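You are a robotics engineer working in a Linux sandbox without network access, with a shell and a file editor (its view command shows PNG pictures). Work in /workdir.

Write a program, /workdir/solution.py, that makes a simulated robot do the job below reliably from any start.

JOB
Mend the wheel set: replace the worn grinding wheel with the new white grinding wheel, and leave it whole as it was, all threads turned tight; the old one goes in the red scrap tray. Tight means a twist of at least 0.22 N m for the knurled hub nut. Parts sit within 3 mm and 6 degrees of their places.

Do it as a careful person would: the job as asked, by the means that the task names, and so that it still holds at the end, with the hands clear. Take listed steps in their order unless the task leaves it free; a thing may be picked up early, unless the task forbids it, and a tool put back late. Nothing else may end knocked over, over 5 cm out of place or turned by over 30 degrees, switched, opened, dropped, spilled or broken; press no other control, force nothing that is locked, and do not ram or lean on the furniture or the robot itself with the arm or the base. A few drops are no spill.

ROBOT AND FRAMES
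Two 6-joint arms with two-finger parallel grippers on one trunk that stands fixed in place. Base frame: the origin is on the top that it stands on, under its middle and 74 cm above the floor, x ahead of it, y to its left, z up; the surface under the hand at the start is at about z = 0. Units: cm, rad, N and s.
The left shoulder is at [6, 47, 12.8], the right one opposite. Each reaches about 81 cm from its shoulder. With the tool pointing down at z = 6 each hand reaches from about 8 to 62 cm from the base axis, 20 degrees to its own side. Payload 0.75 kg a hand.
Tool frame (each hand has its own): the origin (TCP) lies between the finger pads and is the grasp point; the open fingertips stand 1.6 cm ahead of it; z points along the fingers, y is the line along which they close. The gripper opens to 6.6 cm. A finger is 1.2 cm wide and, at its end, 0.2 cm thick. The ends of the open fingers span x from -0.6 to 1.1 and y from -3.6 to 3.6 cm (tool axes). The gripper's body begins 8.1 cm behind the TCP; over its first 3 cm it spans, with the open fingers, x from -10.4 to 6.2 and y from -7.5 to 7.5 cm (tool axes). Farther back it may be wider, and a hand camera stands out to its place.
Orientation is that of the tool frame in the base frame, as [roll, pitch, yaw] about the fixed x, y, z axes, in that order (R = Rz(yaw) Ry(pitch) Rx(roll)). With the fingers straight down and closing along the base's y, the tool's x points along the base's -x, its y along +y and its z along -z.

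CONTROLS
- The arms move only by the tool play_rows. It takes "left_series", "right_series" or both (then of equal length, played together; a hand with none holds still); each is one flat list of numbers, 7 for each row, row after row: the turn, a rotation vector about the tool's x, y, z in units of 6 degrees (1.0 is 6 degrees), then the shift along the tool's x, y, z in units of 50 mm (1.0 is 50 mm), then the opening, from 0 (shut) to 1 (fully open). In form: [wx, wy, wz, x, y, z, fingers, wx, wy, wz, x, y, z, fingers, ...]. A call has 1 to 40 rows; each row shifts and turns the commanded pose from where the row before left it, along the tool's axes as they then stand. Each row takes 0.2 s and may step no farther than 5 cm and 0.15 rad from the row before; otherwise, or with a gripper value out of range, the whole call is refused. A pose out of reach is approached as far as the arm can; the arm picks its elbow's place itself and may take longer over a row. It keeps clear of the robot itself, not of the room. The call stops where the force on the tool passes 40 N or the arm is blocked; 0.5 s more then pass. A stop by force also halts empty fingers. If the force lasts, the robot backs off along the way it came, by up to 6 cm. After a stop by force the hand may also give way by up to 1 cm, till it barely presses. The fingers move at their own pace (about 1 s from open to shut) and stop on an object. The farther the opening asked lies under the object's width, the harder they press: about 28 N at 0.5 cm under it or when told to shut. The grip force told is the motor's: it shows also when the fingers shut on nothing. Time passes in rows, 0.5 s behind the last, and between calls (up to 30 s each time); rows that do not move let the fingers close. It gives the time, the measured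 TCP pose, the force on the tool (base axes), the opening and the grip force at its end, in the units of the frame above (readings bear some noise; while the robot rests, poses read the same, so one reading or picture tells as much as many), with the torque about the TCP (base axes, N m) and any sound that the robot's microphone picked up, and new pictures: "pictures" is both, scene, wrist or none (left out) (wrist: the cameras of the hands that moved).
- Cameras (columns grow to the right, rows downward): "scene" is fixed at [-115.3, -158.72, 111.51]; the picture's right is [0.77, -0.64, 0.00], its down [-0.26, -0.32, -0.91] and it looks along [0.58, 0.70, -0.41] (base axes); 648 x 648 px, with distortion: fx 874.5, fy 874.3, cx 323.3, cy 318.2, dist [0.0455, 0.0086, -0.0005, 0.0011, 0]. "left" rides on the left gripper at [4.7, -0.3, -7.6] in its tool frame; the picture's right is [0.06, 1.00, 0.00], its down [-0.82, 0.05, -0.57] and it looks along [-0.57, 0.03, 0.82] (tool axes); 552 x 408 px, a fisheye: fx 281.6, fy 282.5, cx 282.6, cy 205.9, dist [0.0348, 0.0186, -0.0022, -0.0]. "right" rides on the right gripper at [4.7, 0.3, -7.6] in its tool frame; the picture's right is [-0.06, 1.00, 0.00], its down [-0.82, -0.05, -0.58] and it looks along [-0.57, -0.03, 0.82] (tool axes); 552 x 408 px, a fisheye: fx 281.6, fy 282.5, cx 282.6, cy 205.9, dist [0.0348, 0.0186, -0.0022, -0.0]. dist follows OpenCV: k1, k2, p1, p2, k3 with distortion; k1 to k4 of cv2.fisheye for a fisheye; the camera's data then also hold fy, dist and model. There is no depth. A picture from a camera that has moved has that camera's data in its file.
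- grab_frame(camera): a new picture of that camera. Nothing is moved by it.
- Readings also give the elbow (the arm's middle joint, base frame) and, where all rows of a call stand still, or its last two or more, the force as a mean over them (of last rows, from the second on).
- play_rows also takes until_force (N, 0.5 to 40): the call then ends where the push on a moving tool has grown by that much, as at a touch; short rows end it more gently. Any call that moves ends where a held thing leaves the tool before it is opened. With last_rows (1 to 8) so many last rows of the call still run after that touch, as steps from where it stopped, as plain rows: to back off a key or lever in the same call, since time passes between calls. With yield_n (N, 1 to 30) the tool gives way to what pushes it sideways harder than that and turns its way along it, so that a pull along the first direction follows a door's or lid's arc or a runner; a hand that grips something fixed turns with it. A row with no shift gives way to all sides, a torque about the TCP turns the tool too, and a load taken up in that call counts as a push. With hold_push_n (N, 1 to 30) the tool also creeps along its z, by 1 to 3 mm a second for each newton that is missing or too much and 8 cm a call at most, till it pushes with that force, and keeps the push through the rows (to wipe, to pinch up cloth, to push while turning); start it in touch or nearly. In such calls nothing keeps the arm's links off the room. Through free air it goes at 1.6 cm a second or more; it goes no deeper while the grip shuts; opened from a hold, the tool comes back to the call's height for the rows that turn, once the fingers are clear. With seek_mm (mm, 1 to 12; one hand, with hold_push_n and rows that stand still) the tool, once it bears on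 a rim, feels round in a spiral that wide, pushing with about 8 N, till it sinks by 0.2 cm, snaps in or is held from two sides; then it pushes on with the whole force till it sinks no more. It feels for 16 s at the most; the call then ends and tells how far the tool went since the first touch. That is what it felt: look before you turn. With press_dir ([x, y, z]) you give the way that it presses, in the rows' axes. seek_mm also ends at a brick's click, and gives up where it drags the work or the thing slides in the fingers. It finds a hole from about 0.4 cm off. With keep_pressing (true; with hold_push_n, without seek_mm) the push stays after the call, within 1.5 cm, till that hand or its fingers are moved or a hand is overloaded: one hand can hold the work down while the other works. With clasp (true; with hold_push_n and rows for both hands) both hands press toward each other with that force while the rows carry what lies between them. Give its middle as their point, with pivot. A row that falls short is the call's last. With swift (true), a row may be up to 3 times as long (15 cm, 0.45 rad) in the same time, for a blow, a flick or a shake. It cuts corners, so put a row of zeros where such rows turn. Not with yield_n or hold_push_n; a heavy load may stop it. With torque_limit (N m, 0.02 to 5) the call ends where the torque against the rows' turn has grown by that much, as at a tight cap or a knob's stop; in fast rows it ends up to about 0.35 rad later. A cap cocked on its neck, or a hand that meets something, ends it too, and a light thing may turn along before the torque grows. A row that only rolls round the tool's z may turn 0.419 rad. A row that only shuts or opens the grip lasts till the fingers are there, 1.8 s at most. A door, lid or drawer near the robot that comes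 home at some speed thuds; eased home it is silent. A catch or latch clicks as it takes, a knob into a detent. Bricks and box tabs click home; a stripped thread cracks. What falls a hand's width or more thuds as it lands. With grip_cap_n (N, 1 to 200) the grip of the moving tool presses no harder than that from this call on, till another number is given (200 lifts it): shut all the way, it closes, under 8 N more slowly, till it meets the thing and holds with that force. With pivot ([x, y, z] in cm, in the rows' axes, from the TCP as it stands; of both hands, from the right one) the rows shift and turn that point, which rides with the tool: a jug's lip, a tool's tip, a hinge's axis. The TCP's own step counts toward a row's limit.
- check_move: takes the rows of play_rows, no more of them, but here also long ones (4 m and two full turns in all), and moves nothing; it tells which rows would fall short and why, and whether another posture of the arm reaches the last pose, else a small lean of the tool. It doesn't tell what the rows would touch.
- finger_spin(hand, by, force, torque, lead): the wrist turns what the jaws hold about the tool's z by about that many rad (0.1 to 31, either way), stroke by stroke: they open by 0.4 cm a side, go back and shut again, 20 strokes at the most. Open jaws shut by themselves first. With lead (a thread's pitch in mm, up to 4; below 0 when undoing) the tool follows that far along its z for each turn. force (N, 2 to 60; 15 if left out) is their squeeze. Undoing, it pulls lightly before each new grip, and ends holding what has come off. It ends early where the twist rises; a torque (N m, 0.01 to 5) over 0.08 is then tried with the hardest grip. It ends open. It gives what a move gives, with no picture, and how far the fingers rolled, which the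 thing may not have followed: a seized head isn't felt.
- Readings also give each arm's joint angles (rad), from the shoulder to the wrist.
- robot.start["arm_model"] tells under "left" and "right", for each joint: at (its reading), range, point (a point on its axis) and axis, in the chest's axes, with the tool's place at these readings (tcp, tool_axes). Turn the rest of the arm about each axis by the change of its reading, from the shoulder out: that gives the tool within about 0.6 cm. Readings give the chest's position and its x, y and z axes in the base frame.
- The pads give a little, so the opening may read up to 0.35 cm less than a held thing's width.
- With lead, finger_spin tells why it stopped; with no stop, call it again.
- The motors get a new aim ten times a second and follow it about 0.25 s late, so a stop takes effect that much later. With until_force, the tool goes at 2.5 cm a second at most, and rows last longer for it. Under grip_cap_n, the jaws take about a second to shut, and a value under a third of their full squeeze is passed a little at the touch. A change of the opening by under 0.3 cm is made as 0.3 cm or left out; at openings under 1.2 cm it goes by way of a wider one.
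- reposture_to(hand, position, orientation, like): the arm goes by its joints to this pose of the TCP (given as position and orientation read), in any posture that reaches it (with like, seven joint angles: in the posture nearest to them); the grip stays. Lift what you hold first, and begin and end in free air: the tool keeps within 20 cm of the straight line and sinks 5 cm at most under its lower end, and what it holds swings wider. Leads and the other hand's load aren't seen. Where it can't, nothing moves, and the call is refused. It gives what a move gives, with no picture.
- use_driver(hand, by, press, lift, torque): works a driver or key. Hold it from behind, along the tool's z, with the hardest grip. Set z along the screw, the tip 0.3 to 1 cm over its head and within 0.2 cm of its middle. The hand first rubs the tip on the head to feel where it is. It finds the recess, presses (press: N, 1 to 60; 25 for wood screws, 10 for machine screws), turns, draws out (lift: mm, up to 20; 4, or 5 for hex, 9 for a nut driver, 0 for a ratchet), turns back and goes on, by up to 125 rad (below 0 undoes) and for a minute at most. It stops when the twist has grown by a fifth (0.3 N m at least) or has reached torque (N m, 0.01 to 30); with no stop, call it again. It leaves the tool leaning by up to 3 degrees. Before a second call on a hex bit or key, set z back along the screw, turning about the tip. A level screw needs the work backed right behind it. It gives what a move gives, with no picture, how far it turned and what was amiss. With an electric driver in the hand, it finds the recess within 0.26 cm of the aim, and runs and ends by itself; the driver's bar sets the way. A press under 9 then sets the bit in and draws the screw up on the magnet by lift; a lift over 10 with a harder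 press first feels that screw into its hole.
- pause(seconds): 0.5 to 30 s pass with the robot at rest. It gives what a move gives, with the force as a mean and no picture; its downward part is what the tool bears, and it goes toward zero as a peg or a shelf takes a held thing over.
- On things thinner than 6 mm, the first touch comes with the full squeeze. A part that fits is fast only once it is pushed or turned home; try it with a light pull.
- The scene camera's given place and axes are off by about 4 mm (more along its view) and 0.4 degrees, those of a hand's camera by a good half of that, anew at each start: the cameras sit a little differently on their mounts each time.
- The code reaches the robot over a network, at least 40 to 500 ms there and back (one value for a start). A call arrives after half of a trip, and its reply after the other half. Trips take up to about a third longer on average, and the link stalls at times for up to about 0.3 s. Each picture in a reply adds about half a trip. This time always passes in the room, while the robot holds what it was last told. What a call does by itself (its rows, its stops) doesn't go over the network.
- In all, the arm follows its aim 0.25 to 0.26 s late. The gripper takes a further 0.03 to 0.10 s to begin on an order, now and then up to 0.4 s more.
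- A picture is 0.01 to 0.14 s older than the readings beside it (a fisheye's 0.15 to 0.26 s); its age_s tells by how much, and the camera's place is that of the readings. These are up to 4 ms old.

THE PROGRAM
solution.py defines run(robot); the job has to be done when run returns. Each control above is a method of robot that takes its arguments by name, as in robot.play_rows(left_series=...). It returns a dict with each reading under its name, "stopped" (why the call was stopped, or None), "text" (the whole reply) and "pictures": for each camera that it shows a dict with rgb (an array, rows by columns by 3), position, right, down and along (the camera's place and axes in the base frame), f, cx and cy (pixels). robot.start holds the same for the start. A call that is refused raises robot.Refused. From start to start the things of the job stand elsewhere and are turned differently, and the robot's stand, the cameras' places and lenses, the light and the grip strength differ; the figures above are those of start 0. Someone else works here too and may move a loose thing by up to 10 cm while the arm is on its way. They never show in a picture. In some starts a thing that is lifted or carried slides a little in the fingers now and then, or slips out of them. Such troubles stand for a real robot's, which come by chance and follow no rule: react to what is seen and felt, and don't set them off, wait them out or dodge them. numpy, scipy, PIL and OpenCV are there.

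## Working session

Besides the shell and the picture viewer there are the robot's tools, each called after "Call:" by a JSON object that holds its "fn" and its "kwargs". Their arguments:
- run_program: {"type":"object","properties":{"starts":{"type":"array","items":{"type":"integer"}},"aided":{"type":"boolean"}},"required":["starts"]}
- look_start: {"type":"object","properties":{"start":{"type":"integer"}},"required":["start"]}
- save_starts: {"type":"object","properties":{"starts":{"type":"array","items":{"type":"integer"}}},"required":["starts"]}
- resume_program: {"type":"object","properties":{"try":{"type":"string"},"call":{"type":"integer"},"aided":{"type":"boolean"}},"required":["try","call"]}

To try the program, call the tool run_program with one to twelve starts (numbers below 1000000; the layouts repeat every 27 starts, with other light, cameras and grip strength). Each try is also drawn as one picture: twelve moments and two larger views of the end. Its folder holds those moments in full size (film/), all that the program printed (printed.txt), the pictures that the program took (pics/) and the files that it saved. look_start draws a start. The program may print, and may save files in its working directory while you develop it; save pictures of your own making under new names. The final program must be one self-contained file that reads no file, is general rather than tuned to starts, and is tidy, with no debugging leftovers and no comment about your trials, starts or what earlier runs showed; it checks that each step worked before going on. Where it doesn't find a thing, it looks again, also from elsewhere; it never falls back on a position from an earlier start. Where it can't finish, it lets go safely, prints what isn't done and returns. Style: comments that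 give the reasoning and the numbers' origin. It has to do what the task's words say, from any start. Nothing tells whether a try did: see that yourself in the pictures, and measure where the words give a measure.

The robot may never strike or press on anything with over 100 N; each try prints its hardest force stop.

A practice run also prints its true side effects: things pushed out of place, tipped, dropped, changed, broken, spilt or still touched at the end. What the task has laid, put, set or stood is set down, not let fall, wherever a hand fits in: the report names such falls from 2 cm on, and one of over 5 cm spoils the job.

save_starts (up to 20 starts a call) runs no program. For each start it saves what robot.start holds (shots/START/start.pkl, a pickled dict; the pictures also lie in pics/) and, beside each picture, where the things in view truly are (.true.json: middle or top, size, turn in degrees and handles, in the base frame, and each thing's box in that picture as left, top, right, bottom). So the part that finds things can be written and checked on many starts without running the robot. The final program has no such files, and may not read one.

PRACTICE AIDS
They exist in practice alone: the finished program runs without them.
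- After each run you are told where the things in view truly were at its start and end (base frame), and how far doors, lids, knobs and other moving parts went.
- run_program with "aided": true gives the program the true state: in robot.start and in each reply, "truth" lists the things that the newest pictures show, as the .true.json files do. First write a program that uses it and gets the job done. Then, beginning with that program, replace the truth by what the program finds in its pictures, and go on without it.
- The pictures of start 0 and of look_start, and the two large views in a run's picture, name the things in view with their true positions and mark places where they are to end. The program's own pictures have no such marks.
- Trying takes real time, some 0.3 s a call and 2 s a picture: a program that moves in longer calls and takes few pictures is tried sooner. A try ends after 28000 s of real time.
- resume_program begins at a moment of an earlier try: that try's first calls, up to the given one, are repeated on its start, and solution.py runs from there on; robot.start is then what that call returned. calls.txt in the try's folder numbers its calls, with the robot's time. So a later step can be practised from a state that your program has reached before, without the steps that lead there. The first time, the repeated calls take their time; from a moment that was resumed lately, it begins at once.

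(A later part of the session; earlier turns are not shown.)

```bash
cd /workdir; cat src/40_arm.py
```

```text
# ---------------------------------------------------------------- one arm

# The joints as their readings show them in free moves: how far (rad) a command has to lead before
# the joint overcomes its friction, how that grows with the joint's load (rad per N m), and how far
# the joint gives under the arm's own weight (rad per N m).
FRICTION = np.array([3.2, 8.6, 4.9, 4.3, 4.5, 3.7]) / 1000
FRICTION_BY_LOAD = np.array([0, 1.25, 0.85, 0, 0, 0]) / 1000
SOFTNESS = np.array([0, 2.7, 1.6, 9.4, 4.4, 0]) / 1000
SOFTNESS_TO_LOAD = np.array([0, 4.6, 4.3, 22, 8, 87]) / 1000  # the motors make up for part of the own weight only
FULL_GAP = 6.6
PINCH = 5.8  # from the TCP to the middle of a wheel held by its rim; the fingers then lap it by 3.3 cm


class Arm:
    """Moves one arm in true coordinates.

    Rows are steps of the commanded pose, so that pose is tracked in `aim`. The commands lead the
    wanted joint angles (`goal`) by the friction (`rubbing`, -1 to 1 for each joint) and by the
    sag under the arm's own weight and under a `weight` between the fingers."""

    def __init__(self, robot, side):
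        self.robot, self.side = robot, side
        self.as_read, self.chain = Chain(side, robot.start), Chain(side, robot.start)
        self.read(robot.start)
        p, R = self.aim = self.as_read.pose(self.q)
        picture = robot.start["pictures"][side]
        self.camera_p, self.camera_R = R.T @ (picture["position"] - p), R.T @ camera_axes(picture)
        self.opening, self.goal = self.gap, self.q.copy()
        self.rubbing = np.zeros(6)
        self.weight = 0.0
        self.held = self.in_hand = None  # the part in the fingers, and its pose in the tool frame
        # Up in front of its own shoulder an arm is out of the other one's way.
        self.home = self.chain.solve(self.chain.shoulder + [22, 0, 19], axes(-UP, heading(np.pi)), 1)
        self.claim = None  # postures that the other arm has to leave room for
        self.gain = np.ones(3, np.float32)

    def read(self, reply):
        """Take over a reply's readings; the pose has finer digits than the joint angles."""
        self.reply, side = reply, self.side
        q = np.delete(reply[side + "_joint angles"], 2)
        p, R = self.as_read.pose(q)
        shift, turn = self.as_read.jacobian(q)
        seen = Rotation.from_euler("xyz", reply[side + "_orientation"]).as_matrix()
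        A = np.vstack([shift.T / 0.01, turn.T / 0.0005, np.eye(6) / 0.001])
        b = np.r_[(reply[side + "_position"] - p) / 0.01, to_rotvec(seen @ R.T) / 0.0005, np.zeros(6)]
        self.q = q + np.linalg.lstsq(A, b, rcond=None)[0]
        self.gap = reply[side + "_grip_width"]
        self.twist = abs(reply[side + "_moment"][2])

    @property
    def pose(self):
        return self.chain.pose(self.q)

    @property
    def bend(self):
        return 1 if self.goal[4] > 0 else -1

    @property
    def lag(self):
        """How far the hand is from its goal."""
        return self.pose[0] - self.chain.pose(self.goal)[0]

    def spheres(self):
        """Where the arm is, or is going to be."""
        P, radii = arm_spheres(self.chain, self.q if self.claim is None else self.claim, hand_spheres(self.gap))
        return P.reshape(1, -1, 3), np.tile(radii, len(P))

    def lost_aim(self):
        """After a stop the robot sets the commanded pose to the measured one."""
        self.aim, self.goal, self.rubbing = self.as_read.pose(self.q), self.q.copy(), np.zeros(6)

    def command(self, q):
        """The joint angles to ask for so that the arm, coming from its last goal, stops at q."""
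        self.rubbing = np.clip(self.rubbing + (q - self.goal) / 0.003, -1, 1)
        self.goal = np.array(q)
        own, (shift, turn) = self.chain.weight_torques(q), self.chain.jacobian(q)
        load = -self.weight / 100 * (shift + np.cross(turn, PINCH * self.chain.pose(q)[1][:, 2]))[:, 2]
        friction = FRICTION + FRICTION_BY_LOAD * np.abs(own + load)
        return q + friction * self.rubbing - SOFTNESS * own - SOFTNESS_TO_LOAD * load

    def play(self, path, openings=None):
        """Run through joint angles, a row for each. Returns why the robot stopped, or None."""
        rows = []
        for i, q in enumerate(path):
            if openings is not None:
                self.opening = openings[i]
            ps, Rs = between([self.aim, self.as_read.pose(self.command(q))], 4.5, 0.14)
            for k in range(1, len(ps)):
                rows.append(np.r_[to_rotvec(Rs[k - 1].T @ Rs[k]) / np.radians(6),
                                  (ps[k] - ps[k - 1]) @ Rs[k - 1] / 5, np.clip(self.opening / FULL_GAP, 0, 1)])
            self.aim = ps[-1], Rs[-1]
        for first in range(0, len(rows), 40):
            stopped = self.send(rows[first:first + 40])
            if stopped:
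                return stopped
        return None

    def send(self, rows, **options):
        self.read(self.robot.play_rows(**{self.side + "_series": np.ravel(rows).tolist()}, **options))
        stopped = self.reply["stopped"] or ("out of reach" if "out of reach" in self.reply["text"] else None)
        if stopped:
            self.lost_aim()
        return stopped

    def roll(self, to, **options):
        """Turn the last joint alone, till the tool's angle about its z is `to`."""
        turn = to - self.chain.sign * self.goal[5]
        count = int(abs(turn) / 0.4) + 1
        self.aim = self.aim[0], self.aim[1] @ about(2, turn)
        self.goal = np.r_[self.goal[:5], self.chain.sign * to]
        return self.send([[0, 0, turn / count / np.radians(6), 0, 0, 0, self.opening / FULL_GAP]] * count, **options)

    def line(self, poses, step=1.5, turn=0.08):
        """Joint angles along straight lines from the present goal through true poses."""
        ps, Rs = between([self.chain.pose(self.goal)] + list(poses), step, turn)
        path = self.chain.solve(ps[1:], Rs[1:], self.bend)
        if (self.chain.margin(path) < 0).any():
            raise Mishap(f"the {self.side} arm cannot reach a pose")
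        return path

    def glide(self, *poses, step=1.5, turn=0.08):
        return self.play(self.line(poses, step, turn))

    def ease(self, *poses, step=0.4, give=0.45):
        """Move slowly where something may be in the way. Returns whether the hand got there.

        The force reading is mostly friction, so a block is told by the lag: 1.5 mm in free air,
        and 4.5 mm under a push of about 15 N."""
        start = self.chain.pose(self.goal)[0]
        stopped = self.glide(*poses, step=step, turn=0.025)
        return not stopped and self.lag @ unit(start - poses[-1][0]) < give and np.linalg.norm(self.lag) < 1.0

    def settle(self, p=None, R=None, within=0.1, tries=4):
        """In free air: go to a pose (the goal, if none is given) and correct what is still lacking."""
        stopped = p is not None and self.glide((p, R))
        goal = self.goal.copy()
        for _ in range(tries):
            (p, R), (now_p, now_R) = self.as_read.pose(goal), self.as_read.pose(self.q)
            shift, turn = now_p - p, to_rotvec(now_R @ R.T)
            if stopped or np.linalg.norm(shift) > 2.0:
                raise Mishap(f"the {self.side} hand met something")
            if np.linalg.norm(shift) < within and np.linalg.norm(turn) < 0.1 * within:
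                break
            # The commanded pose is not where it was thought to be, by about as much as the hand is off.
            self.aim = self.aim[0] + 0.7 * shift, from_rotvec(0.7 * turn) @ self.aim[1]
            self.goal = self.q.copy()
            stopped = self.play([goal, goal])

    def swing(self, goal):
        """Go to joint angles by the joints, which also passes through a straight wrist.

        A long swing is made in pieces, so that the robot has no cause to choose a way of its own."""
        for count in range(1, 6):
            tcp = self.chain.pose(np.linspace(self.goal, goal, 8 * count + 1))[0]
            pieces = [tcp[8 * i:8 * i + 9] for i in range(count)]
            if all(rod_distance(P, P[0], P[-1] + 1e-6, 0).max() < 14 and P[:, 2].min() > P[[0, -1], 2].min() - 3.5
                   for P in pieces):
                break
        for q in np.linspace(self.goal, goal, count + 1)[1:]:
            before = self.goal, self.rubbing
            command = self.command(q)
            p, R = self.as_read.pose(command)
            try:
                self.read(self.robot.reposture_to(
                    hand=self.side, position=p.tolist(), like=np.insert(command, 2, 0).tolist(),
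                    orientation=Rotation.from_matrix(R).as_euler("xyz").tolist()))
            except self.robot.Refused:
                self.goal, self.rubbing = before
                raise
            self.aim = p, R
            if self.reply["stopped"]:
                self.lost_aim()
                raise Mishap(f"the {self.side} arm was stopped: {self.reply['stopped']}")

    def fingers(self, opening, rows=1):
        self.rubbing = np.zeros(6)
        return self.play([self.goal] * rows, np.linspace(self.gap, opening, rows + 1)[1:])

    def rest(self):
        """Take the lead for the friction off: a joint that stands with it creeps on by that much."""
        self.rubbing = np.zeros(6)
        return self.play([self.goal] * 2)

    def look(self):
        """A picture from this hand, taken when the arm has rested for longer than the picture's age."""
        self.rest()
        return View(self.robot.grab_frame(camera=self.side)["pictures"][self.side], self)
```

```bash
cd /workdir; cat src/30_vision.py src/50_room.py
```

```text
# ---------------------------------------------------------------- pictures

# The hull of one finger in the tool frame (x, y beyond its inner tip, z).
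FINGER_HULL = np.array([(-0.6, 0, 1.7), (0.7, 0, 1.7), (0.7, 0.3, 1.7), (3.4, 0.4, -4.8), (3.4, 2.9, -4.8),
                        (-3, 0.4, -5.5), (-3, 2.9, -5.5), (-2.4, 0.5, -8), (-2.4, 3, -8), (2, 3, -7)])


def tint(colour):
    """A colour without its brightness; the offset keeps the grain of dark pixels out of it."""
    return unit(colour + 12.0)


def likeness(colour, expected):
    return np.exp(-np.square(tint(colour) - tint(expected)).sum(-1) / 0.04)


def camera_axes(picture):
    left, _, right = np.linalg.svd(np.column_stack([picture[k] for k in ("right", "down", "along")]))
    return left @ right


class View:
    """A picture from a hand. Its camera stands where the arm's calibrated chain puts it, plus a
    `slack` (shift and turn) of its own."""

    def __init__(self, picture, arm):
        self.picture, self.arm, self.q = picture, arm, arm.q.copy()
        self.rgb = picture["rgb"].astype(np.float32)
        self.slack = np.zeros(6)
        self.place()
        self.mask_fingers(arm.gap)
        self.balance()

    def mounted(self):
        p, R = self.arm.chain.pose(self.q)
        error = self.arm.chain.error
        return p + R @ (self.arm.camera_p + error[11:14]), R @ from_rotvec(error[14:]) @ self.arm.camera_R

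    def place(self):
        p, R = self.mounted()
        self.p, self.R = p + self.slack[:3], from_rotvec(self.slack[3:]) @ R

    def error_jacobian(self):
        """How the camera shifts and turns with each of the arm's error figures."""
        error, columns = self.arm.chain.error, []
        p, R = self.mounted()
        for i in range(len(error)):
            error[i] += 1e-4
            p1, R1 = self.mounted()
            error[i] -= 1e-4
            columns.append(np.r_[p1 - p, to_rotvec(R1 @ R.T)] / 1e-4)
        return np.array(columns).T

    def mask_fingers(self, gap):
        p, R = self.arm.chain.pose(self.q)
        mask = np.zeros(self.rgb.shape[:2], np.uint8)
        for side in (-1, 1):
            hull = (FINGER_HULL + [0, gap / 2, 0]) * [1, side, 1]
            points = np.array([a + t * (b - a) for a in hull for b in hull for t in (0, 0.25, 0.5)])
            cv2.fillConvexPoly(mask, cv2.convexHull(self.project(points @ R.T + p).astype(np.int32)), 1)
        self.clear = cv2.dilate(mask, np.ones((17, 17), np.uint8)) == 0

    def balance(self):
        """Take out exposure and colour cast by the bench, the commonest bluish colour between the arms."""
        uv = self.project(np.mgrid[-6:36:1.5, -40:40:1.5, 0:1].reshape(3, -1).T)
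        seen = self.sample(uv[None])[0][self.shows(uv)] + 1
        seen = seen[(seen[:, 2] > 1.08 * seen[:, 0]) & (seen[:, 2] < 1.9 * seen[:, 0]) & (seen[:, 1] > 45)]
        if len(seen) > 40:
            self.arm.gain = COLOURS["bench"] / np.median(seen, 0)
        self.rgb *= self.arm.gain

    def off_centre(self, angle):
        """The fisheye's distance from the picture's centre, in focal lengths, for an angle off its axis."""
        return angle * np.polyval(np.r_[self.picture["dist"][::-1], 1], angle * angle)

    def project(self, P):
        X, picture = (P - self.p) @ self.R, self.picture
        r = np.hypot(X[..., :1], X[..., 1:2]) + 1e-9
        scale = self.off_centre(np.minimum(np.arctan2(r, X[..., 2:]), 1.6)) / r
        return X[..., :2] * scale * [picture["f"], picture["fy"]] + [picture["cx"], picture["cy"]]

    def depths(self, things):
        """How far each pixel's ray goes till it meets one of the things, for every fourth pixel."""
        picture, angles = self.picture, np.linspace(0, 1.6, 80)
        v, u = np.mgrid[2:self.rgb.shape[0] + 2:4, 2:self.rgb.shape[1] + 2:4]
        x, y = (u - picture["cx"]) / picture["f"], (v - picture["cy"]) / picture["fy"]
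        r = np.hypot(x, y) + 1e-9
        angle = np.interp(r, self.off_centre(angles), angles)
        rays = np.stack([x / r * np.sin(angle), y / r * np.sin(angle), np.cos(angle)], -1) @ self.R.T
        return cast_rays(things, self.p, rays.reshape(-1, 3))[0].reshape(u.shape)

    def coloured(self, name):
        """How much each pixel has a named colour, from 0 to 1; shade and shine are allowed for."""
        seen, expected = cv2.GaussianBlur(self.rgb, (0, 0), 0.8), np.array(COLOURS[name], np.float32)
        spread = 0.065 + 0.33 * np.linalg.norm(tint(expected) - tint(0 * expected))  # strong colours vary more
        brighter = np.log((seen.mean(2) + 20) / (expected.mean() + 20))
        off = (np.square((tint(seen) - tint(expected)) / spread).sum(2)
               + np.square(brighter / (1.0 if name in ("steel", "brass", "red") else 0.65)))
        return 1 / (1 + off ** 2)

    def shows(self, uv, border=4):
        """Which pixel places lie in the picture and not behind the hand's own fingers."""
        limit = np.array(self.clear.shape[::-1]) - 1
        inside = ((uv > border) & (uv < limit - border)).all(-1)
        at = np.clip(uv, 0, limit).round().astype(int)
        return inside & self.clear[at[..., 1], at[..., 0]]

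    def sample(self, uv):
        uv = uv.astype(np.float32)
        return cv2.remap(self.rgb, uv[..., 0], uv[..., 1], cv2.INTER_LINEAR, borderMode=cv2.BORDER_REPLICATE)


class Search:
    """Looks for a thing in some views by its marks; marks that the `others` hide don't count."""

    def __init__(self, views, thing, others):
        self.views, self.thing, self.marks = views, thing, MARKS[thing.name]
        self.depths = [view.depths([t for t in others if t is not thing]) for view in views]
        self.colours = [{colour: view.coloured(colour) for _, colour, _ in self.marks} for view in views]

    def scores(self, trials):
        """From 0 to 1 for each trial (x, y, z, further turn about the vertical)."""
        trials = np.atleast_2d(trials)
        turns, total = about(2, trials[:, 3]) @ self.thing.R, 1.0
        for points, colour, wanted in self.marks:
            P = trials[:, None, :3] + points @ np.swapaxes(turns, 1, 2)
            good = seen = 0
            for view, depths, colours in zip(self.views, self.depths, self.colours):
                uv = view.project(P)
                shown = view.shows(uv)
                u, v = np.moveaxis((uv * shown[..., None]).round().astype(int), -1, 0)
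                shown &= np.linalg.norm(P - view.p, axis=-1) < depths[v // 4, u // 4] + 1.5
                like = colours[colour][v, u]
                good, seen = good + (shown * (like if wanted else 1 - like)).sum(1), seen + shown.sum(1)
            total = total * good / np.maximum(seen, 0.5 * len(points))  # half of a group has to be in view
        return total ** (1 / len(self.marks))

    def best(self, trials, step, turn=0.0):
        """The best of trials that lie `step` and `turn` apart, refined between them, and its score."""
        for _ in range(4):
            scores = self.scores(trials)
            # The score has a flat top, so take the middle of that.
            found = trials[scores.argmax()]
            near = (np.abs(trials - found) <= [1.01 * step, 1.01 * step, 0.01, 1.01 * turn]).all(1)
            found = trials[near & (scores >= scores.max() - 0.01)].mean(0)
            step, turn = step / 2, turn / 2
            trials = found + np.mgrid[-2:3, -2:3, 0:1, -2:3].reshape(4, -1).T * [step, step, 0, turn]
            trials = np.unique(trials, axis=0)
        return found, scores.max()


class Edges:
    """The edges of the things that a view should show, with the colours on their two sides."""

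    def __init__(self, view, things, spacing=4.0):
        self.view = view
        pixel, rows = 1 / view.picture["f"], []
        for i, thing in enumerate(things):
            if thing.outlined:
                own, along = thing.outline(view.p, spacing * pixel * np.linalg.norm(thing.p - view.p))
                rows.append(np.column_stack([own, own @ thing.R.T + thing.p, along @ thing.R.T,
                                             np.full(len(own), i)]))
        rows = np.vstack(rows)
        rows = rows[view.shows(view.project(rows[:, 3:6]))]
        rays = unit(rows[:, 3:6] - view.p)
        across = unit(np.cross(rays, rows[:, 6:9]))
        depth = cast_rays(things, view.p, rays)[0]
        (_, a, face_a), (_, b, face_b), (_, _, wide_a), (_, _, wide_b) = (
            cast_rays(things, view.p, rays + across * pixel * k) for k in (0.7, -0.7, 2.5, -2.5))
        # Keep edges that nothing hides and that have 2.5 pixels of one face on either side.
        keep = ((depth > np.linalg.norm(rows[:, 3:6] - view.p, axis=1) - 0.15) & (face_a != face_b)
                & (face_a == wide_a) & (face_b == wide_b))
        rows, self.a, self.b = rows[keep], a[keep], b[keep]
        self.own, self.P, self.thing = rows[:, :3], rows[:, 3:6], rows[:, 9].astype(int)
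        self.uv = view.project(self.P)
        along = unit(view.project(self.P + 0.01 * rows[:, 6:9]) - self.uv)
        self.normal = along[:, ::-1] * [1, -1]
        outward = view.project(self.P + 0.01 * across[keep]) - self.uv
        self.normal *= np.sign((outward * self.normal).sum(1))[:, None]
        self.target, self.score = self.uv, np.zeros(len(rows))
        self.miss = self.weight = self.score

    def match(self, reach):
        """Find each edge in the picture within `reach` pixels along its normal."""
        if not len(self.uv):
            return
        s = np.arange(-reach - 3, reach + 3.01, 0.5)
        line = self.uv[:, None] + s[:, None] * self.normal[:, None]
        sideways = self.normal[:, None, ::-1] * [1, -1]
        colours = np.mean([self.view.sample(line + k * sideways) for k in (-1.2, 0, 1.2)], 0)
        a = (colours[:, 9:-3] + colours[:, 8:-4] + colours[:, 7:-5]) / 3
        b = (colours[:, 3:-9] + colours[:, 4:-8] + colours[:, 5:-7]) / 3
        step, s = np.linalg.norm(a - b, axis=2), s[6:-6]
        like_a = likeness(colours[:, 11:-1], self.a[:, None])
        like_b = likeness(colours[:, 1:-11], self.b[:, None])
        sense = np.maximum((unit(a - b) * unit(self.a - self.b)[:, None]).sum(2), 0)
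        contrast = np.tanh(step / (0.06 * np.linalg.norm(a + b, axis=2) + 5))
        score = contrast * (0.25 + 0.75 * sense) * (0.3 * (like_a + like_b) + 0.4 * like_a * like_b)
        peak = np.pad((step[:, 1:-1] >= step[:, :-2]) & (step[:, 1:-1] > step[:, 2:]), ((0, 0), (1, 1)))
        j = np.clip((score * peak * np.exp(-0.5 * (s / reach) ** 2)).argmax(1), 1, len(s) - 2)
        i = np.arange(len(j))
        before, at, after = step[i, j - 1], step[i, j], step[i, j + 1]
        offset = s[j] + 0.25 * np.clip((before - after) / np.minimum(before - 2 * at + after, -1e-6), -1, 1)
        self.target = self.uv + offset[:, None] * self.normal
        self.score = (score * peak)[i, j]


def adjust(views, things, loose=(), slack=(0.03, 0.001), arms=(), reaches=(6, 4, 3, 2), edges=None):
    """Fit poses so that the things' edges fall on those in the pictures (robust Gauss-Newton).

    loose: (things that move as one, spreads of their shift and turn), one entry for each group.
    slack: spreads (cm, rad) of each hand camera's own shift and turn.
    arms: the arms whose error figures are fitted too.
    edges: matches to begin with. Returns the matches of each view."""
    first_view, first_arm = 6 * len(loose), 6 * (len(loose) + len(views))
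    count = len(ERROR_SPREAD)
    spreads = np.concatenate([spread for _, spread in loose] + [np.repeat(slack, 3)] * len(views)
                             + [ERROR_SPREAD] * len(arms))
    stiffness = 1 / np.maximum(spreads, 1e-6) ** 2
    moved = np.zeros(first_view)
    for reach in reaches:
        if edges is None or reach is not reaches[0]:
            edges = [Edges(view, things) for view in views]
            for found in edges:
                found.match(reach)
        by_error = [view.error_jacobian() if view.arm in arms else None for view in views]
        for _ in range(4):
            H = np.diag(stiffness)
            g = -stiffness * np.concatenate([moved] + [view.slack for view in views]
                                            + [arm.chain.error for arm in arms])
            places, turns = np.array([t.p for t in things]), np.array([t.R for t in things])
            for k, (view, found) in enumerate(zip(views, edges)):
                P = places[found.thing] + np.einsum("nij,nj->ni", turns[found.thing], found.own)
                uv = view.project(P)
                G = np.stack([((view.project(P + 0.01 * e) - uv) * found.normal).sum(1) / 0.01
                              for e in np.eye(3)], 1)
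                found.miss = ((found.target - uv) * found.normal).sum(1)
                found.weight = found.score * (found.score > 0.12) / (1 + (found.miss / (0.3 * reach)) ** 2) ** 2
                J = np.zeros((len(P), len(g)))
                for i, (group, _) in enumerate(loose):
                    of = np.isin(found.thing, [things.index(t) for t in group])
                    J[of, 6 * i:6 * i + 6] = np.hstack([G, np.cross(P - group[0].p, G)])[of]
                camera = -np.hstack([G, np.cross(P - view.p, G)])
                J[:, first_view + 6 * k:first_view + 6 * k + 6] = camera
                if by_error[k] is not None:
                    at = first_arm + count * arms.index(view.arm)
                    J[:, at:at + count] = camera @ by_error[k]
                # Neighbouring edge points share their errors, so each counts as good to a pixel only.
                H += J.T @ (J * found.weight[:, None])
                g += J.T @ (found.miss * found.weight)
            step = np.linalg.solve(H, g)
            moved += step[:first_view]
            for i, (group, _) in enumerate(loose):
                pivot, turn = group[0].p, from_rotvec(step[6 * i + 3:6 * i + 6])
                for thing in group:
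                    thing.p, thing.R = pivot + turn @ (thing.p - pivot) + step[6 * i:6 * i + 3], turn @ thing.R
            for i, arm in enumerate(arms):
                arm.chain.error += step[first_arm + count * i:first_arm + count * (i + 1)]
            for k, view in enumerate(views):
                view.slack += step[first_view + 6 * k:first_view + 6 * k + 6]
                view.place()
    return edges


# ---------------------------------------------------------------- keeping clear

WALL = 60.0  # the wall beside the bench begins this far from the robot's middle
GOOD = 2.5  # a clearance in cm beyond which more is no better


def load_spheres(part, p, R):
    """A part as spheres in the tool frame, where it has the pose p, R."""
    radius = 1.0 if part.is_wheel else 1.25
    centres = circle(part.radius - 0.8 * radius, part.height / 2, 18 if part.is_wheel else 8)
    if part.is_wheel:
        centres = np.vstack([centres, circle(3.8, part.height / 2, 8)])
    return np.column_stack([p + centres @ R.T, np.full(len(centres), radius)])


class Room:
    """The arms and all that they have to keep clear of."""

    def __init__(self, arms):
        self.arms = arms
        self.things = [Thing("mast foot", (0, 0, 0)), Thing("mast", (0, 0, 7), about(1, -0.3))]
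        self.unknown_up_to = 0.0  # hands keep above this height while the things aren't all found
        self.random = np.random.default_rng(0)

    def named(self, name):
        return [thing for thing in self.things if thing.name == name]

    def other(self, arm):
        return self.arms[arm is self.arms[0]]

    def group(self, base):
        """A thing and all that is on it."""
        return [base] + [thing for thing in self.things if thing.on is base]

    def distance(self, P, skip=()):
        return np.min([thing.distance(P) for thing in self.things if thing not in skip], 0)

    def clearance(self, arm, q, gap, touching=(), carried=None, load=np.zeros((0, 4)), floor=0.0):
        """For each posture: the least distance from the arm and its load to anything else, up to GOOD.

        touching: the things that the fingers and the load are meant to come close to.
        carried, load: a part in the fingers, and its spheres in the tool frame."""
        q = np.atleast_2d(q)
        least = np.minimum(12 * (arm.chain.margin(q) - 0.03), GOOD)
        reached = least > 0
        hand = np.vstack([load, hand_spheres(gap)])
        count, tips = len(hand), len(hand) - BODY_SPHERES
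        if not reached.any():
            return least
        P, radii = arm_spheres(arm.chain, q[reached], hand)
        found = [self.distance(P, [carried, *touching]) - radii, WALL - np.abs(P[..., 1]) - radii]
        found += [thing.distance(P[:, tips:]) - radii[tips:] for thing in touching if thing is not carried]
        # The height over the bench is known far better than any other distance.
        found.append(8 * (P[..., 2] - radii - max(floor, self.unknown_up_to))[:, len(load):count])
        # The robot shortens rows without a word where the hand nears its own body, hence the 1.5 cm.
        own = slice(count, count + 8)  # the upper arm and the elbow's half of the forearm
        found.append(sphere_gaps(P[:, :count], radii[:count], P[:, own], radii[own]) - 1.5)
        found += [base_distance(P[:, :count], a.chain.shoulder) - radii[:count] - 1.5 for a in self.arms]
        found.append(sphere_gaps(P, radii, *self.other(arm).spheres()) - 1.5)
        least[reached] = np.minimum(least[reached], np.concatenate(found, 1).min(1))
        return least

    def route(self, arm, goal, direct=True):
        """Postures to swing through to `goal` with an empty hand, or None."""
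        def clearances(q):
            return self.clearance(arm, q, FULL_GAP, floor=3.0)

        def free(a, b):
            q, wanted = np.linspace(a, b, int(np.abs(b - a).max() / 0.04) + 2), 1.8
            # Near a tight start or goal, the way need not be much wider than it is there.
            for end, there in zip(ends, tight):
                wanted = np.minimum(wanted, there - 0.2 + 3 * np.abs(q - end).max(1))
            return bool((clearances(q) > wanted).all())

        ends = np.array([arm.goal, goal])
        tight = clearances(ends)
        if direct and free(arm.goal, goal):
            return [goal]
        for spread in (0.15, 0.3, 0.6):
            vias = arm.goal + self.random.random((120, 1)) * (goal - arm.goal)
            vias += self.random.normal(0, spread, vias.shape)
            vias = vias[clearances(vias) > 2.0]
            vias = vias[np.argsort(np.abs(vias - arm.goal).max(1) + np.abs(vias - goal).max(1))][:25]
            firsts, lasts = [], []
            for via in vias:
                firsts += [via] * free(arm.goal, via)
                lasts += [via] * free(via, goal)
                if firsts and lasts and firsts[-1] is lasts[-1]:
                    return [via, goal]
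            for first, last in itertools.product(firsts[:5], lasts[:5]):
                if free(first, last):
                    return [first, last, goal]
        return None

    def viewpoints(self, arm, target, distances, looked_at=()):
        """Clear postures from which the hand's camera has `target` in free view, just over the fingertips."""
        away, rise, bearing, roll = (a.ravel() for a in np.meshgrid(
            distances, np.radians([45, 60, 75]), np.radians(np.arange(0, 360, 30)), np.radians(np.arange(0, 360, 30))))
        facing = about(2, bearing) @ about(1, -np.pi / 2 - rise) @ about(2, roll)
        eyes = target - away[:, None] * facing[..., 2]
        R = facing @ about(1, 0.3)  # the line of sight lies 0.3 rad from the tool's z, toward its -x
        q = np.vstack([arm.chain.solve(eyes - R @ arm.camera_p, R, bend) for bend in (1, -1)])
        eyes = np.vstack([eyes, eyes])
        usable = self.clearance(arm, q, FULL_GAP, floor=6.0) >= 2.0
        q, eyes = q[usable], eyes[usable]
        sight = eyes[:, None] + np.linspace(0.1, 0.75, 10)[:, None] * (target - eyes)[:, None]
        hidden = np.minimum(self.distance(sight, looked_at), sphere_gaps(sight, 0, *self.other(arm).spheres()))
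        return q[hidden.min(1) > 3.0]
```

```bash
cd /workdir; cat src/60_ways.py src/70_survey.py
```

```text
# ---------------------------------------------------------------- ways to take and set down

TIPS = 1.6  # the fingertips stand this far ahead of the TCP
OVER_SPINDLE = SPINDLE_TIP + 1.7  # height of a part's foot when it is carried over the hub
THREAD_TOP = 15.75  # height of the nut's foot where it rests on the thread's first turn
WHEEL_WEIGHT = 5.0  # N
STROKE = 2.85  # the last joint's range each way, less a margin


def from_above(part, foot):
    """Tool pose at a ring on the z axis. The fingertips end 0.3 cm over its foot, and at the tall
    spacer 1 cm, which keeps the gripper's body over the spindle's tip."""
    return (foot + TIPS + (1.0 if part.name == "spacer" else 0.3)) * UP, axes(-UP, heading(0))


def at_rim(height, tilt, back=0.0):
    """Tool pose at a wheel on the z axis, with a finger over and one under its rim: the wheel is too
    wide for the gripper. The fingertips are at `height`; the hand points down by `tilt` degrees."""
    R = axes([-np.cos(np.radians(tilt)), 0, -np.sin(np.radians(tilt))], heading(np.pi / 2))
    return np.array([PINCH - TIPS + back, 0, height]) - TIPS * R[:, 2], R


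def manoeuvre(part, on, foot, taking):
    """The poses that set a part down with its foot at a height on the z axis; backwards they take it.

    Returns the poses with the part (from over the place down to it), those of the empty hand
    from there on, and the fingers' gap for these."""
    base = on.name if on else "bench"
    if not part.is_wheel:
        over = from_above(part, OVER_SPINDLE if base == "hub" else foot + 6.5)
        return [over, from_above(part, foot + (0.0 if taking else 0.08))], [over], FULL_GAP
    middle, high = foot + part.height / 2, OVER_SPINDLE + part.height / 2
    if base == "hub" and taking:
        # The gripper's rail reaches 7.5 cm down at 9.7 cm behind the tips, so at the lower wheel the
        # hand has to tilt. On the way up it tilts the other way, by as much as a wheel droops in
        # the fingers: a wheel jams on the spindle at 5 degrees. The gap lets a finger in between two wheels.
        tilt = max(0.0, np.degrees((7.97 - middle) / 9.7))
        laden = [at_rim(high, -1.5), at_rim(middle + 0.6 + 0.45 * tilt, -1.5), at_rim(middle + 0.05, tilt)]
        return laden, [at_rim(middle + 0.1, tilt + 0.5, 4.2), at_rim(high, 10, 5)], 2.8
    if base == "hub":
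        # The lower wheel goes its last 2 cm on the lower finger as the gripper opens, so the hand stays level.
        low = max(middle + 0.1, 9.6)
        gap = FULL_GAP if low > middle + 1 else 2.7
        return [at_rim(high, 0), at_rim(low, 0)], [at_rim(low, 0, 4.5), at_rim(high, 10, 5)], gap
    if base == "rest":
        # At 14 degrees the rail clears the bench, and the wheel just touches the rest's far edge.
        return [at_rim(16, 14), at_rim(5.75, 14)], [at_rim(5.75, 14, 4.5), at_rim(17, 20, 5)], FULL_GAP
    # The wheel's far edge meets the tray's floor; the lower finger then lets the near edge down.
    empty = [at_rim(4.8, 42, -0.8), at_rim(5.5, 42, 3), at_rim(17, 42, 5)]
    return [at_rim(16, 28), at_rim(6.55, 28)], empty, FULL_GAP


def smooth(chain, q):
    """Whether rows can follow joint paths: in range, with no jump and no straight wrist."""
    return ((chain.margin(q) > 0.04).all(-1) & (np.abs(q[..., 4]) > 0.22).all(-1)
            & (np.abs(np.diff(q, axis=-2)) < 0.5).all((-1, -2)))


def grip_width(part):
    return part.height if part.is_wheel else 2 * part.radius


def threaded(part, on):
    return part.name == "nut" and on is not None and on.name == "hub"


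class Way:
    """A manoeuvre at a place, turned to a bearing, with the hand one or the other way up."""

    def __init__(self, arm, part, on, place, taking, bearing, roll):
        self.arm, self.part, self.on, self.place = arm, part, on, np.array(place, float)
        self.taking, self.bearing, self.roll = taking, bearing, roll
        self.q, self.clearance = None, 0.0  # postures along it, set by the planner
        self.lay_out()

    def lay_out(self, in_hand=None):
        """Work out the poses, for a part that sits in the hand as meant or as measured."""
        laden, empty, self.gap = manoeuvre(self.part, self.on, self.place[2], self.taking)
        p, R = at_rim(self.part.height / 2, 0) if self.part.is_wheel else from_above(self.part, 0)
        turn, roll = about(2, self.bearing), about(2, self.roll)
        self.in_hand = -p @ R @ roll, (R @ roll).T
        poses = [(self.place * [1, 1, 0] + turn @ p, turn @ R @ roll) for p, R in laden + empty]
        if in_hand is not None:
            # The part is round, so of its turn in the hand only the tilt of its axis matters.
            level = from_rotvec(np.cross(in_hand[1][:, 2], self.in_hand[1][:, 2]))
            poses = [(p + R @ (self.in_hand[0] - level @ in_hand[0]), R @ level) for p, R in poses]
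        self.laden, self.empty = poses[:len(laden)], poses[len(laden):]


class Planner:
    """Chooses arm, bearing and path for bringing a part from one place to another."""

    def __init__(self, room):
        self.room = room

    def clearance(self, arm, *arguments, **options):
        """Clearances with the idle arm at home, which is where it will be."""
        idle = self.room.other(arm)
        idle.claim = idle.home
        found = self.room.clearance(arm, *arguments, **options)
        idle.claim = None
        return found

    def ways(self, arm, part, on, place, taking, rolls=(0.0, np.pi), bends=(1, -1)):
        """All ways of one arm at a place that keep clear of everything."""
        found, bearings = [], np.radians(np.arange(0, 360, 7.5 if part.is_wheel else 15))
        touching = self.room.group(on) if on else []
        turns = about(2, bearings)
        for roll in rolls if part.is_wheel else (0.0,):
            first = Way(arm, part, on, place * UP, taking, 0.0, roll)
            ps, Rs = between(first.laden + first.empty, 2.5, 0.15)
            count = len(between(first.laden, 2.5, 0.15)[0])
            for bend in bends:
                q = arm.chain.solve(place * [1, 1, 0] + ps @ np.swapaxes(turns, 1, 2), turns[:, None] @ Rs, bend)
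                usable = np.flatnonzero(smooth(arm.chain, q))
                if not len(usable):
                    continue
                laden = self.clearance(arm, q[usable, :count], grip_width(part), touching, part)
                empty = self.clearance(arm, q[usable, count - 1:], first.gap, touching, part)
                if threaded(part, on):  # the hand turns all the way round there
                    spun = [np.r_[q[usable[0], count - 1, :5], spin] for spin in np.linspace(-STROKE, STROKE, 24)]
                    empty = np.minimum(empty, self.clearance(arm, spun, FULL_GAP, touching).min())
                for i, least in zip(usable, np.minimum(laden.min(1), empty.min(1))):
                    if least > 0.3:
                        found.append(Way(arm, part, on, place, taking, bearings[i], roll))
                        found[-1].q, found[-1].clearance = q[i], least
        return found

    def carry(self, way, start):
        """Postures that bring the part from posture `start` to the beginning of a way, or None."""
        chain, part = way.arm.chain, way.part
        (p0, R0), (p1, R1) = chain.pose(start), chain.pose(way.q[0])
        aside, load = unit(np.cross(UP, p1 - p0)), load_spheres(part, *way.in_hand)
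        steps = (1.8, 0.07) if part.is_wheel else (2.5, 0.12)
        for off, rise, share in itertools.product((0, 9, -9), (0, 4), (0.5, 0.25, 0.75)):
            via = p0 + share * (p1 - p0) + off * aside
            via[2] = max(p0[2], p1[2]) + rise
            poses = [(p0, R0), (via, R0 @ from_rotvec(share * to_rotvec(R0.T @ R1))), (p1, R1)]
            q = chain.solve(*between(poses, *steps), np.sign(start[4]))
            if smooth(chain, q):
                clear = self.clearance(way.arm, q, grip_width(part), carried=part, load=load)
                if clear.min() > min(1.2, clear[0] - 0.15, clear[-1] - 0.15):
                    return q
        return None

    def pair(self, takes, puts):
        """The roomiest way to take and way to set down between which the part can be carried."""
        pairs = [(min(take.clearance, put.clearance) + 0.1 * (take.clearance + put.clearance)
                  - 0.25 * np.abs(take.q[0] - put.q[0]).max() - 0.05 * np.abs(take.q[-1] - take.arm.goal).max(),
                  take, put)
                 for take in takes for put in puts
                 if take.arm is put.arm and take.roll == put.roll and take.q[0, 4] * put.q[0, 4] > 0]
        pairs.sort(key=lambda entry: -entry[0])
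        # Neighbours in the list fail alike, so go on through it in growing strides.
        for i in np.unique(np.geomspace(1, len(pairs), 30).astype(int)) if pairs else ():
            _, take, put = pairs[i - 1]
            if self.carry(put, take.q[0]) is not None:
                return take, put
        return None

    def plan(self, part, on, place):
        """Ways to take a part where it is and to set it down at a place, or None."""
        takes, puts = [], []
        for arm in self.room.arms:
            own = self.ways(arm, part, part.on, part.p, True)
            takes, puts = takes + own, puts + (self.ways(arm, part, on, place, False) if own else [])
        return self.pair(takes, puts)

    def onward(self, take, on, place):
        """A way to set down the part that was taken, from where the hand now is, or None."""
        arm = take.arm
        here = Way(arm, take.part, take.on, take.place, True, take.bearing, take.roll)
        here.q, here.clearance = arm.goal[None], GOOD
        ways = self.pair([here], self.ways(arm, take.part, on, place, False, (take.roll,), (arm.bend,)))
        return ways and ways[1]

    def rehearse(self, pink_rest):
        """Plan all moves of the wheels, with the pink one waiting on a certain rest.

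        Returns the least clearance and the spheres that the hands will sweep; nothing is changed."""
        room, named = self.room, self.room.named
        things, (hub,), (tray,) = room.things, named("hub"), named("tray")
        (pink,), (worn,), (white,) = (named(colour + " wheel") for colour in ("pink", "worn", "white"))
        before = [(wheel, wheel.p, wheel.on) for wheel in (pink, worn, white)]
        room.things = [thing for thing in things if thing.is_wheel or thing.on is not hub]
        least, swept = GOOD, []
        for wheel, on in ((pink, pink_rest), (worn, tray), (white, hub), (pink, hub)):
            ways = self.plan(wheel, on, place_on(wheel, on))
            if ways is None:
                least = 0.0
                break
            for way in ways:
                P, radii = arm_spheres(way.arm.chain, way.q, hand_spheres(way.gap))
                swept.append(np.column_stack([P.reshape(-1, 3), np.tile(radii, len(P))]))
                least = min(least, way.clearance)
            wheel.p, wheel.on = place_on(wheel, on), on
        for wheel, p, on in before:
            wheel.p, wheel.on = p, on
        room.things = things
        return least, np.vstack(swept) if swept else None

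    def spots(self, ring, keep_free):
        """Places on the bench for a ring, near the hub first, clear of all things and of some spheres."""
        room, (hub,) = self.room, self.room.named("hub")
        P = grid(hub.p, 44, 2.0, 0)[:, :3]
        # The bench's edge doesn't show against the floor, but the bench is a rectangle square
        # to the robot, so it reaches at least as far each way as the things that stand on it.
        feet = np.vstack([thing.p + circle(thing.radius, 0) for thing in room.things if thing.on is None])
        P = P[(P[:, 0] > feet[:, 0].min() + 3) & (P[:, 0] < feet[:, 0].max() - 3) & (np.abs(P[:, 1]) < 40)]
        P = P[np.min([room.distance(P + z * UP, [ring]) for z in (1, 4, 8)], 0) > ring.radius + 2.2]
        low = keep_free[keep_free[:, 2] - keep_free[:, 3] < 5.0]
        P = P[(Thing(ring.name, (0, 0, 0)).distance(low[:, :3] - P[:, None]) - low[:, 3]).min(1) > 1.5]
        return P[np.argsort(np.linalg.norm(P - hub.p, axis=1))]

    def parking(self, ring, keep_free):
        """The nearest spot to which a ring can be brought with room to spare, else the roomiest."""
        takes = {arm: self.ways(arm, ring, ring.on, ring.p, True) for arm in self.room.arms}
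        best, most = None, 0.0
        for spot in self.spots(ring, keep_free):
            for arm in takes:
                puts = [way for way in self.ways(arm, ring, None, spot, False) if way.clearance > most]
                ways = self.pair(takes[arm], puts)
                if ways:
                    best, most = spot, ways[1].clearance
            if most > 2.0:
                break
        return best


def place_on(part, on):
    """Where a part's foot belongs on the hub, a rest or the tray."""
    seat = THREAD_TOP if part.name == "nut" else SEATS[part.name]
    return on.p * [1, 1, 0] + {"hub": seat, "rest": ON_REST, "tray": IN_TRAY}[on.name] * UP


# ---------------------------------------------------------------- knowing the bench

FOUND = 0.55  # the least score of marks that counts as the thing; look-alikes score lower
FLAT = [1.0, 1.0, 0, 0, 0, 0]  # spreads of a thing that stands level at a known height


def grid(centre, reach, step, z, turns=(0.0,)):
    """Trials for a Search within `reach` of a place."""
    side = np.arange(-reach, reach + 0.01, step)
    trials = np.stack(np.meshgrid(centre[0] + side, centre[1] + side, z, turns), -1).reshape(-1, 4)
    return trials[np.hypot(*(trials[:, :2] - centre[:2]).T) <= reach]


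def wheel_set(place):
    """The hub with all its parts as they are at the start."""
    hub = Thing("hub", place * [1, 1, 0])
    return [hub] + [Thing(name, hub.p + seat * UP, on=hub) for name, seat in SEATS.items() if name != "white wheel"]


class Bench:
    """Moves empty hands, takes pictures and keeps the room's things up to date with them."""

    def __init__(self, robot):
        self.robot = robot
        self.arms = [Arm(robot, side) for side in ("left", "right")]
        self.room = Room(self.arms)

    def travel(self, arm, goal):
        """Swing an empty hand to a posture along a clear route."""
        for attempt in range(4):
            route = self.room.route(arm, goal, direct=attempt == 0)
            if route is None:
                continue
            try:
                for via in route:
                    arm.swing(via)
                return
            except self.robot.Refused:
                pass  # the robot's own check is stricter than this route's; try another one
        raise Trouble(f"no clear route for the {arm.side} arm")

    def go_home(self, arm):
        if np.abs(arm.goal - arm.home).max() > 0.2:
            self.travel(arm, arm.home)

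    def look_at(self, arm, target, distances, looked_at=(), unlike=()):
        """A list of one view of a place, or of none if the arm has no posture for it.

        It is taken from the nearest posture, or from the one most unlike some earlier views."""
        q = self.room.viewpoints(arm, target, distances, looked_at)
        if not len(q):
            return []
        merit = -np.abs(q - arm.goal).max(1)
        earlier = [view.q for view in unlike if view.arm is arm]
        if earlier:
            # Turns of the wrist's roll and spin count less, since they have twice the others' range.
            apart = np.linalg.norm((q[:, None] - earlier) * [2, 1.5, 1.5, 0.6, 1, 0.5], axis=2).min(1)
            merit = apart + 0.25 * merit
        self.travel(arm, q[merit.argmax()])
        return [arm.look()]

    def search(self, views, thing, trials, step, turn=0.0):
        """The best place for a thing among trials, and its score. It can't stand in another thing."""
        others = [t for t in self.room.things if t is not thing and t is not thing.on and t.on is not thing]
        apart = np.min([t.distance(trials[:, :3] + UP * thing.height / 2)
                        for t in others if t.on is None or t.on is not thing.on], 0)
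        trials = trials[apart > min(thing.radius, 4.0) / 2]
        return Search(views, thing, others).best(trials, step, turn) if views and len(trials) else (None, 0.0)

    def discover(self, views, thing, trials, step, turn=0.0):
        """Add a thing to the room if the views show it."""
        found, score = self.search(views, thing, trials, step, turn)
        if score >= FOUND:
            thing.p, thing.R = found[:3], about(2, found[3]) @ thing.R
            self.room.things.append(thing)
        return score >= FOUND

    def survey(self):
        """Find all things and calibrate both arms by them."""
        room, middle = self.room, np.array([15.0, 0.0, 8.0])
        room.unknown_up_to = 27.0  # the tallest thing on the bench is the leaflet
        for arm in self.arms:
            self.go_home(arm)
        views = []
        for arm in self.arms * 3:
            views += self.look_at(arm, middle, (34, 40), unlike=views)
            pink = Thing("pink wheel", middle)
            found, score = self.search(views[-1:], pink, grid(middle, 30, 1.0, SEATS[pink.name]), 1.0)
            if score >= FOUND:
                break
            self.go_home(arm)
        else:
            raise Trouble("the wheel set was not found")
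        room.things += wheel_set(found[:3])
        self.hub = room.named("hub")[0]
        room.unknown_up_to = 19.0  # the views of the wheel set are all near it, far from the leaflet
        for arm in (arm, room.other(arm)):
            for _ in range(12):
                if sum(view.arm is arm for view in views) < 6:
                    views += self.look_at(arm, self.hub.p + 9 * UP, (24, 32), room.group(self.hub), views)
            self.go_home(arm)
        self.calibrate(views)
        for attempt in range(8):
            missing = self.find_the_rest(views)
            if not missing:
                break
            for arm in self.arms:  # look round the wheel set, a quarter at a time and then in between
                views += self.look_at(arm, self.hub.p + 25 * heading(attempt * np.pi * 0.625), (45, 55), unlike=views)
                self.go_home(arm)
        else:
            raise Trouble(f"the {missing} was not found")
        loose = [(room.group(thing), [1, 1, 0, 0, 0, 0.1 * (thing.name in ("hub", "tray"))])
                 for thing in room.things if thing.name in ("hub", "tray", "rest")]
        loose += [([thing], [0.2, 0.2, 0, 0, 0, 0]) for thing in room.things if thing.is_wheel]  # play in the bore
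        adjust(views, room.things, loose, arms=self.arms)
        room.unknown_up_to = 0.0

    def calibrate(self, views):
        """Fit the arms' error figures so that all views agree on where the wheel set stands."""
        stack, used, edges = self.room.group(self.hub), [], []
        for view in views:
            # The readings are too far off for edges to be matched at once: first find the set in
            # this view alone, then let the camera go to wherever fits the set's outline best.
            pink = Thing("pink wheel", self.hub.p)
            found, score = Search([view], pink, []).best(grid(self.hub.p, 12, 0.8, SEATS[pink.name]), 0.8)
            if score >= FOUND:
                edges += adjust([view], wheel_set(found[:3]), slack=(2.0, 0.06), reaches=(10, 7, 5, 3))
                used.append(view)
                view.slack[:] = 0
                view.place()
        if min(sum(view.arm is arm for view in used) for arm in self.arms) < 4:
            raise Trouble("too few views of the wheel set to calibrate the arms")
        loose = [(stack, [5, 5, 0, 0, 0, 0.1])]
        adjust(used, stack, loose, arms=self.arms, reaches=(100,), edges=edges)
        adjust(views, stack, loose, arms=self.arms, reaches=(6, 4, 3))

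    def find_the_rest(self, views):
        """Search the views for the things round the wheel set. Returns the name of one still missing."""
        room, centre = self.room, self.hub.p
        if not room.named("leaflet"):
            # It leans back by 31 degrees and is set up to face the wheel set, more or less.
            trials = np.array([np.r_[centre + away * heading(bearing), bearing + skew]
                               for away in np.arange(14, 40, 2.0) for bearing in np.arange(0, 6.28, 0.1)
                               for skew in np.arange(-0.5, 0.51, 0.1)])
            self.discover(views, Thing("leaflet", centre, about(1, 0.54)), trials, 2.0, 0.1)
        if not room.named("tray"):
            self.discover(views, Thing("tray", centre), grid(centre, 45, 2.0, 0, np.arange(0, 3.1, 0.2)), 2.0, 0.2)
        if not room.named("white wheel"):
            white = Thing("white wheel", centre)
            if self.discover(views, white, grid(centre, 45, 1.0, ON_REST), 1.0):
                white.on = Thing("rest", white.p * [1, 1, 0])
                room.things.append(white.on)
        for name in ("leaflet", "tray", "white wheel"):
            if not room.named(name):
                return name
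        for _ in range(3):
            if not self.discover(views, Thing("rest", centre), grid(centre, 42, 0.8, 0), 0.8):
                break
        return "free rest" if len(room.named("rest")) < 2 else None
```

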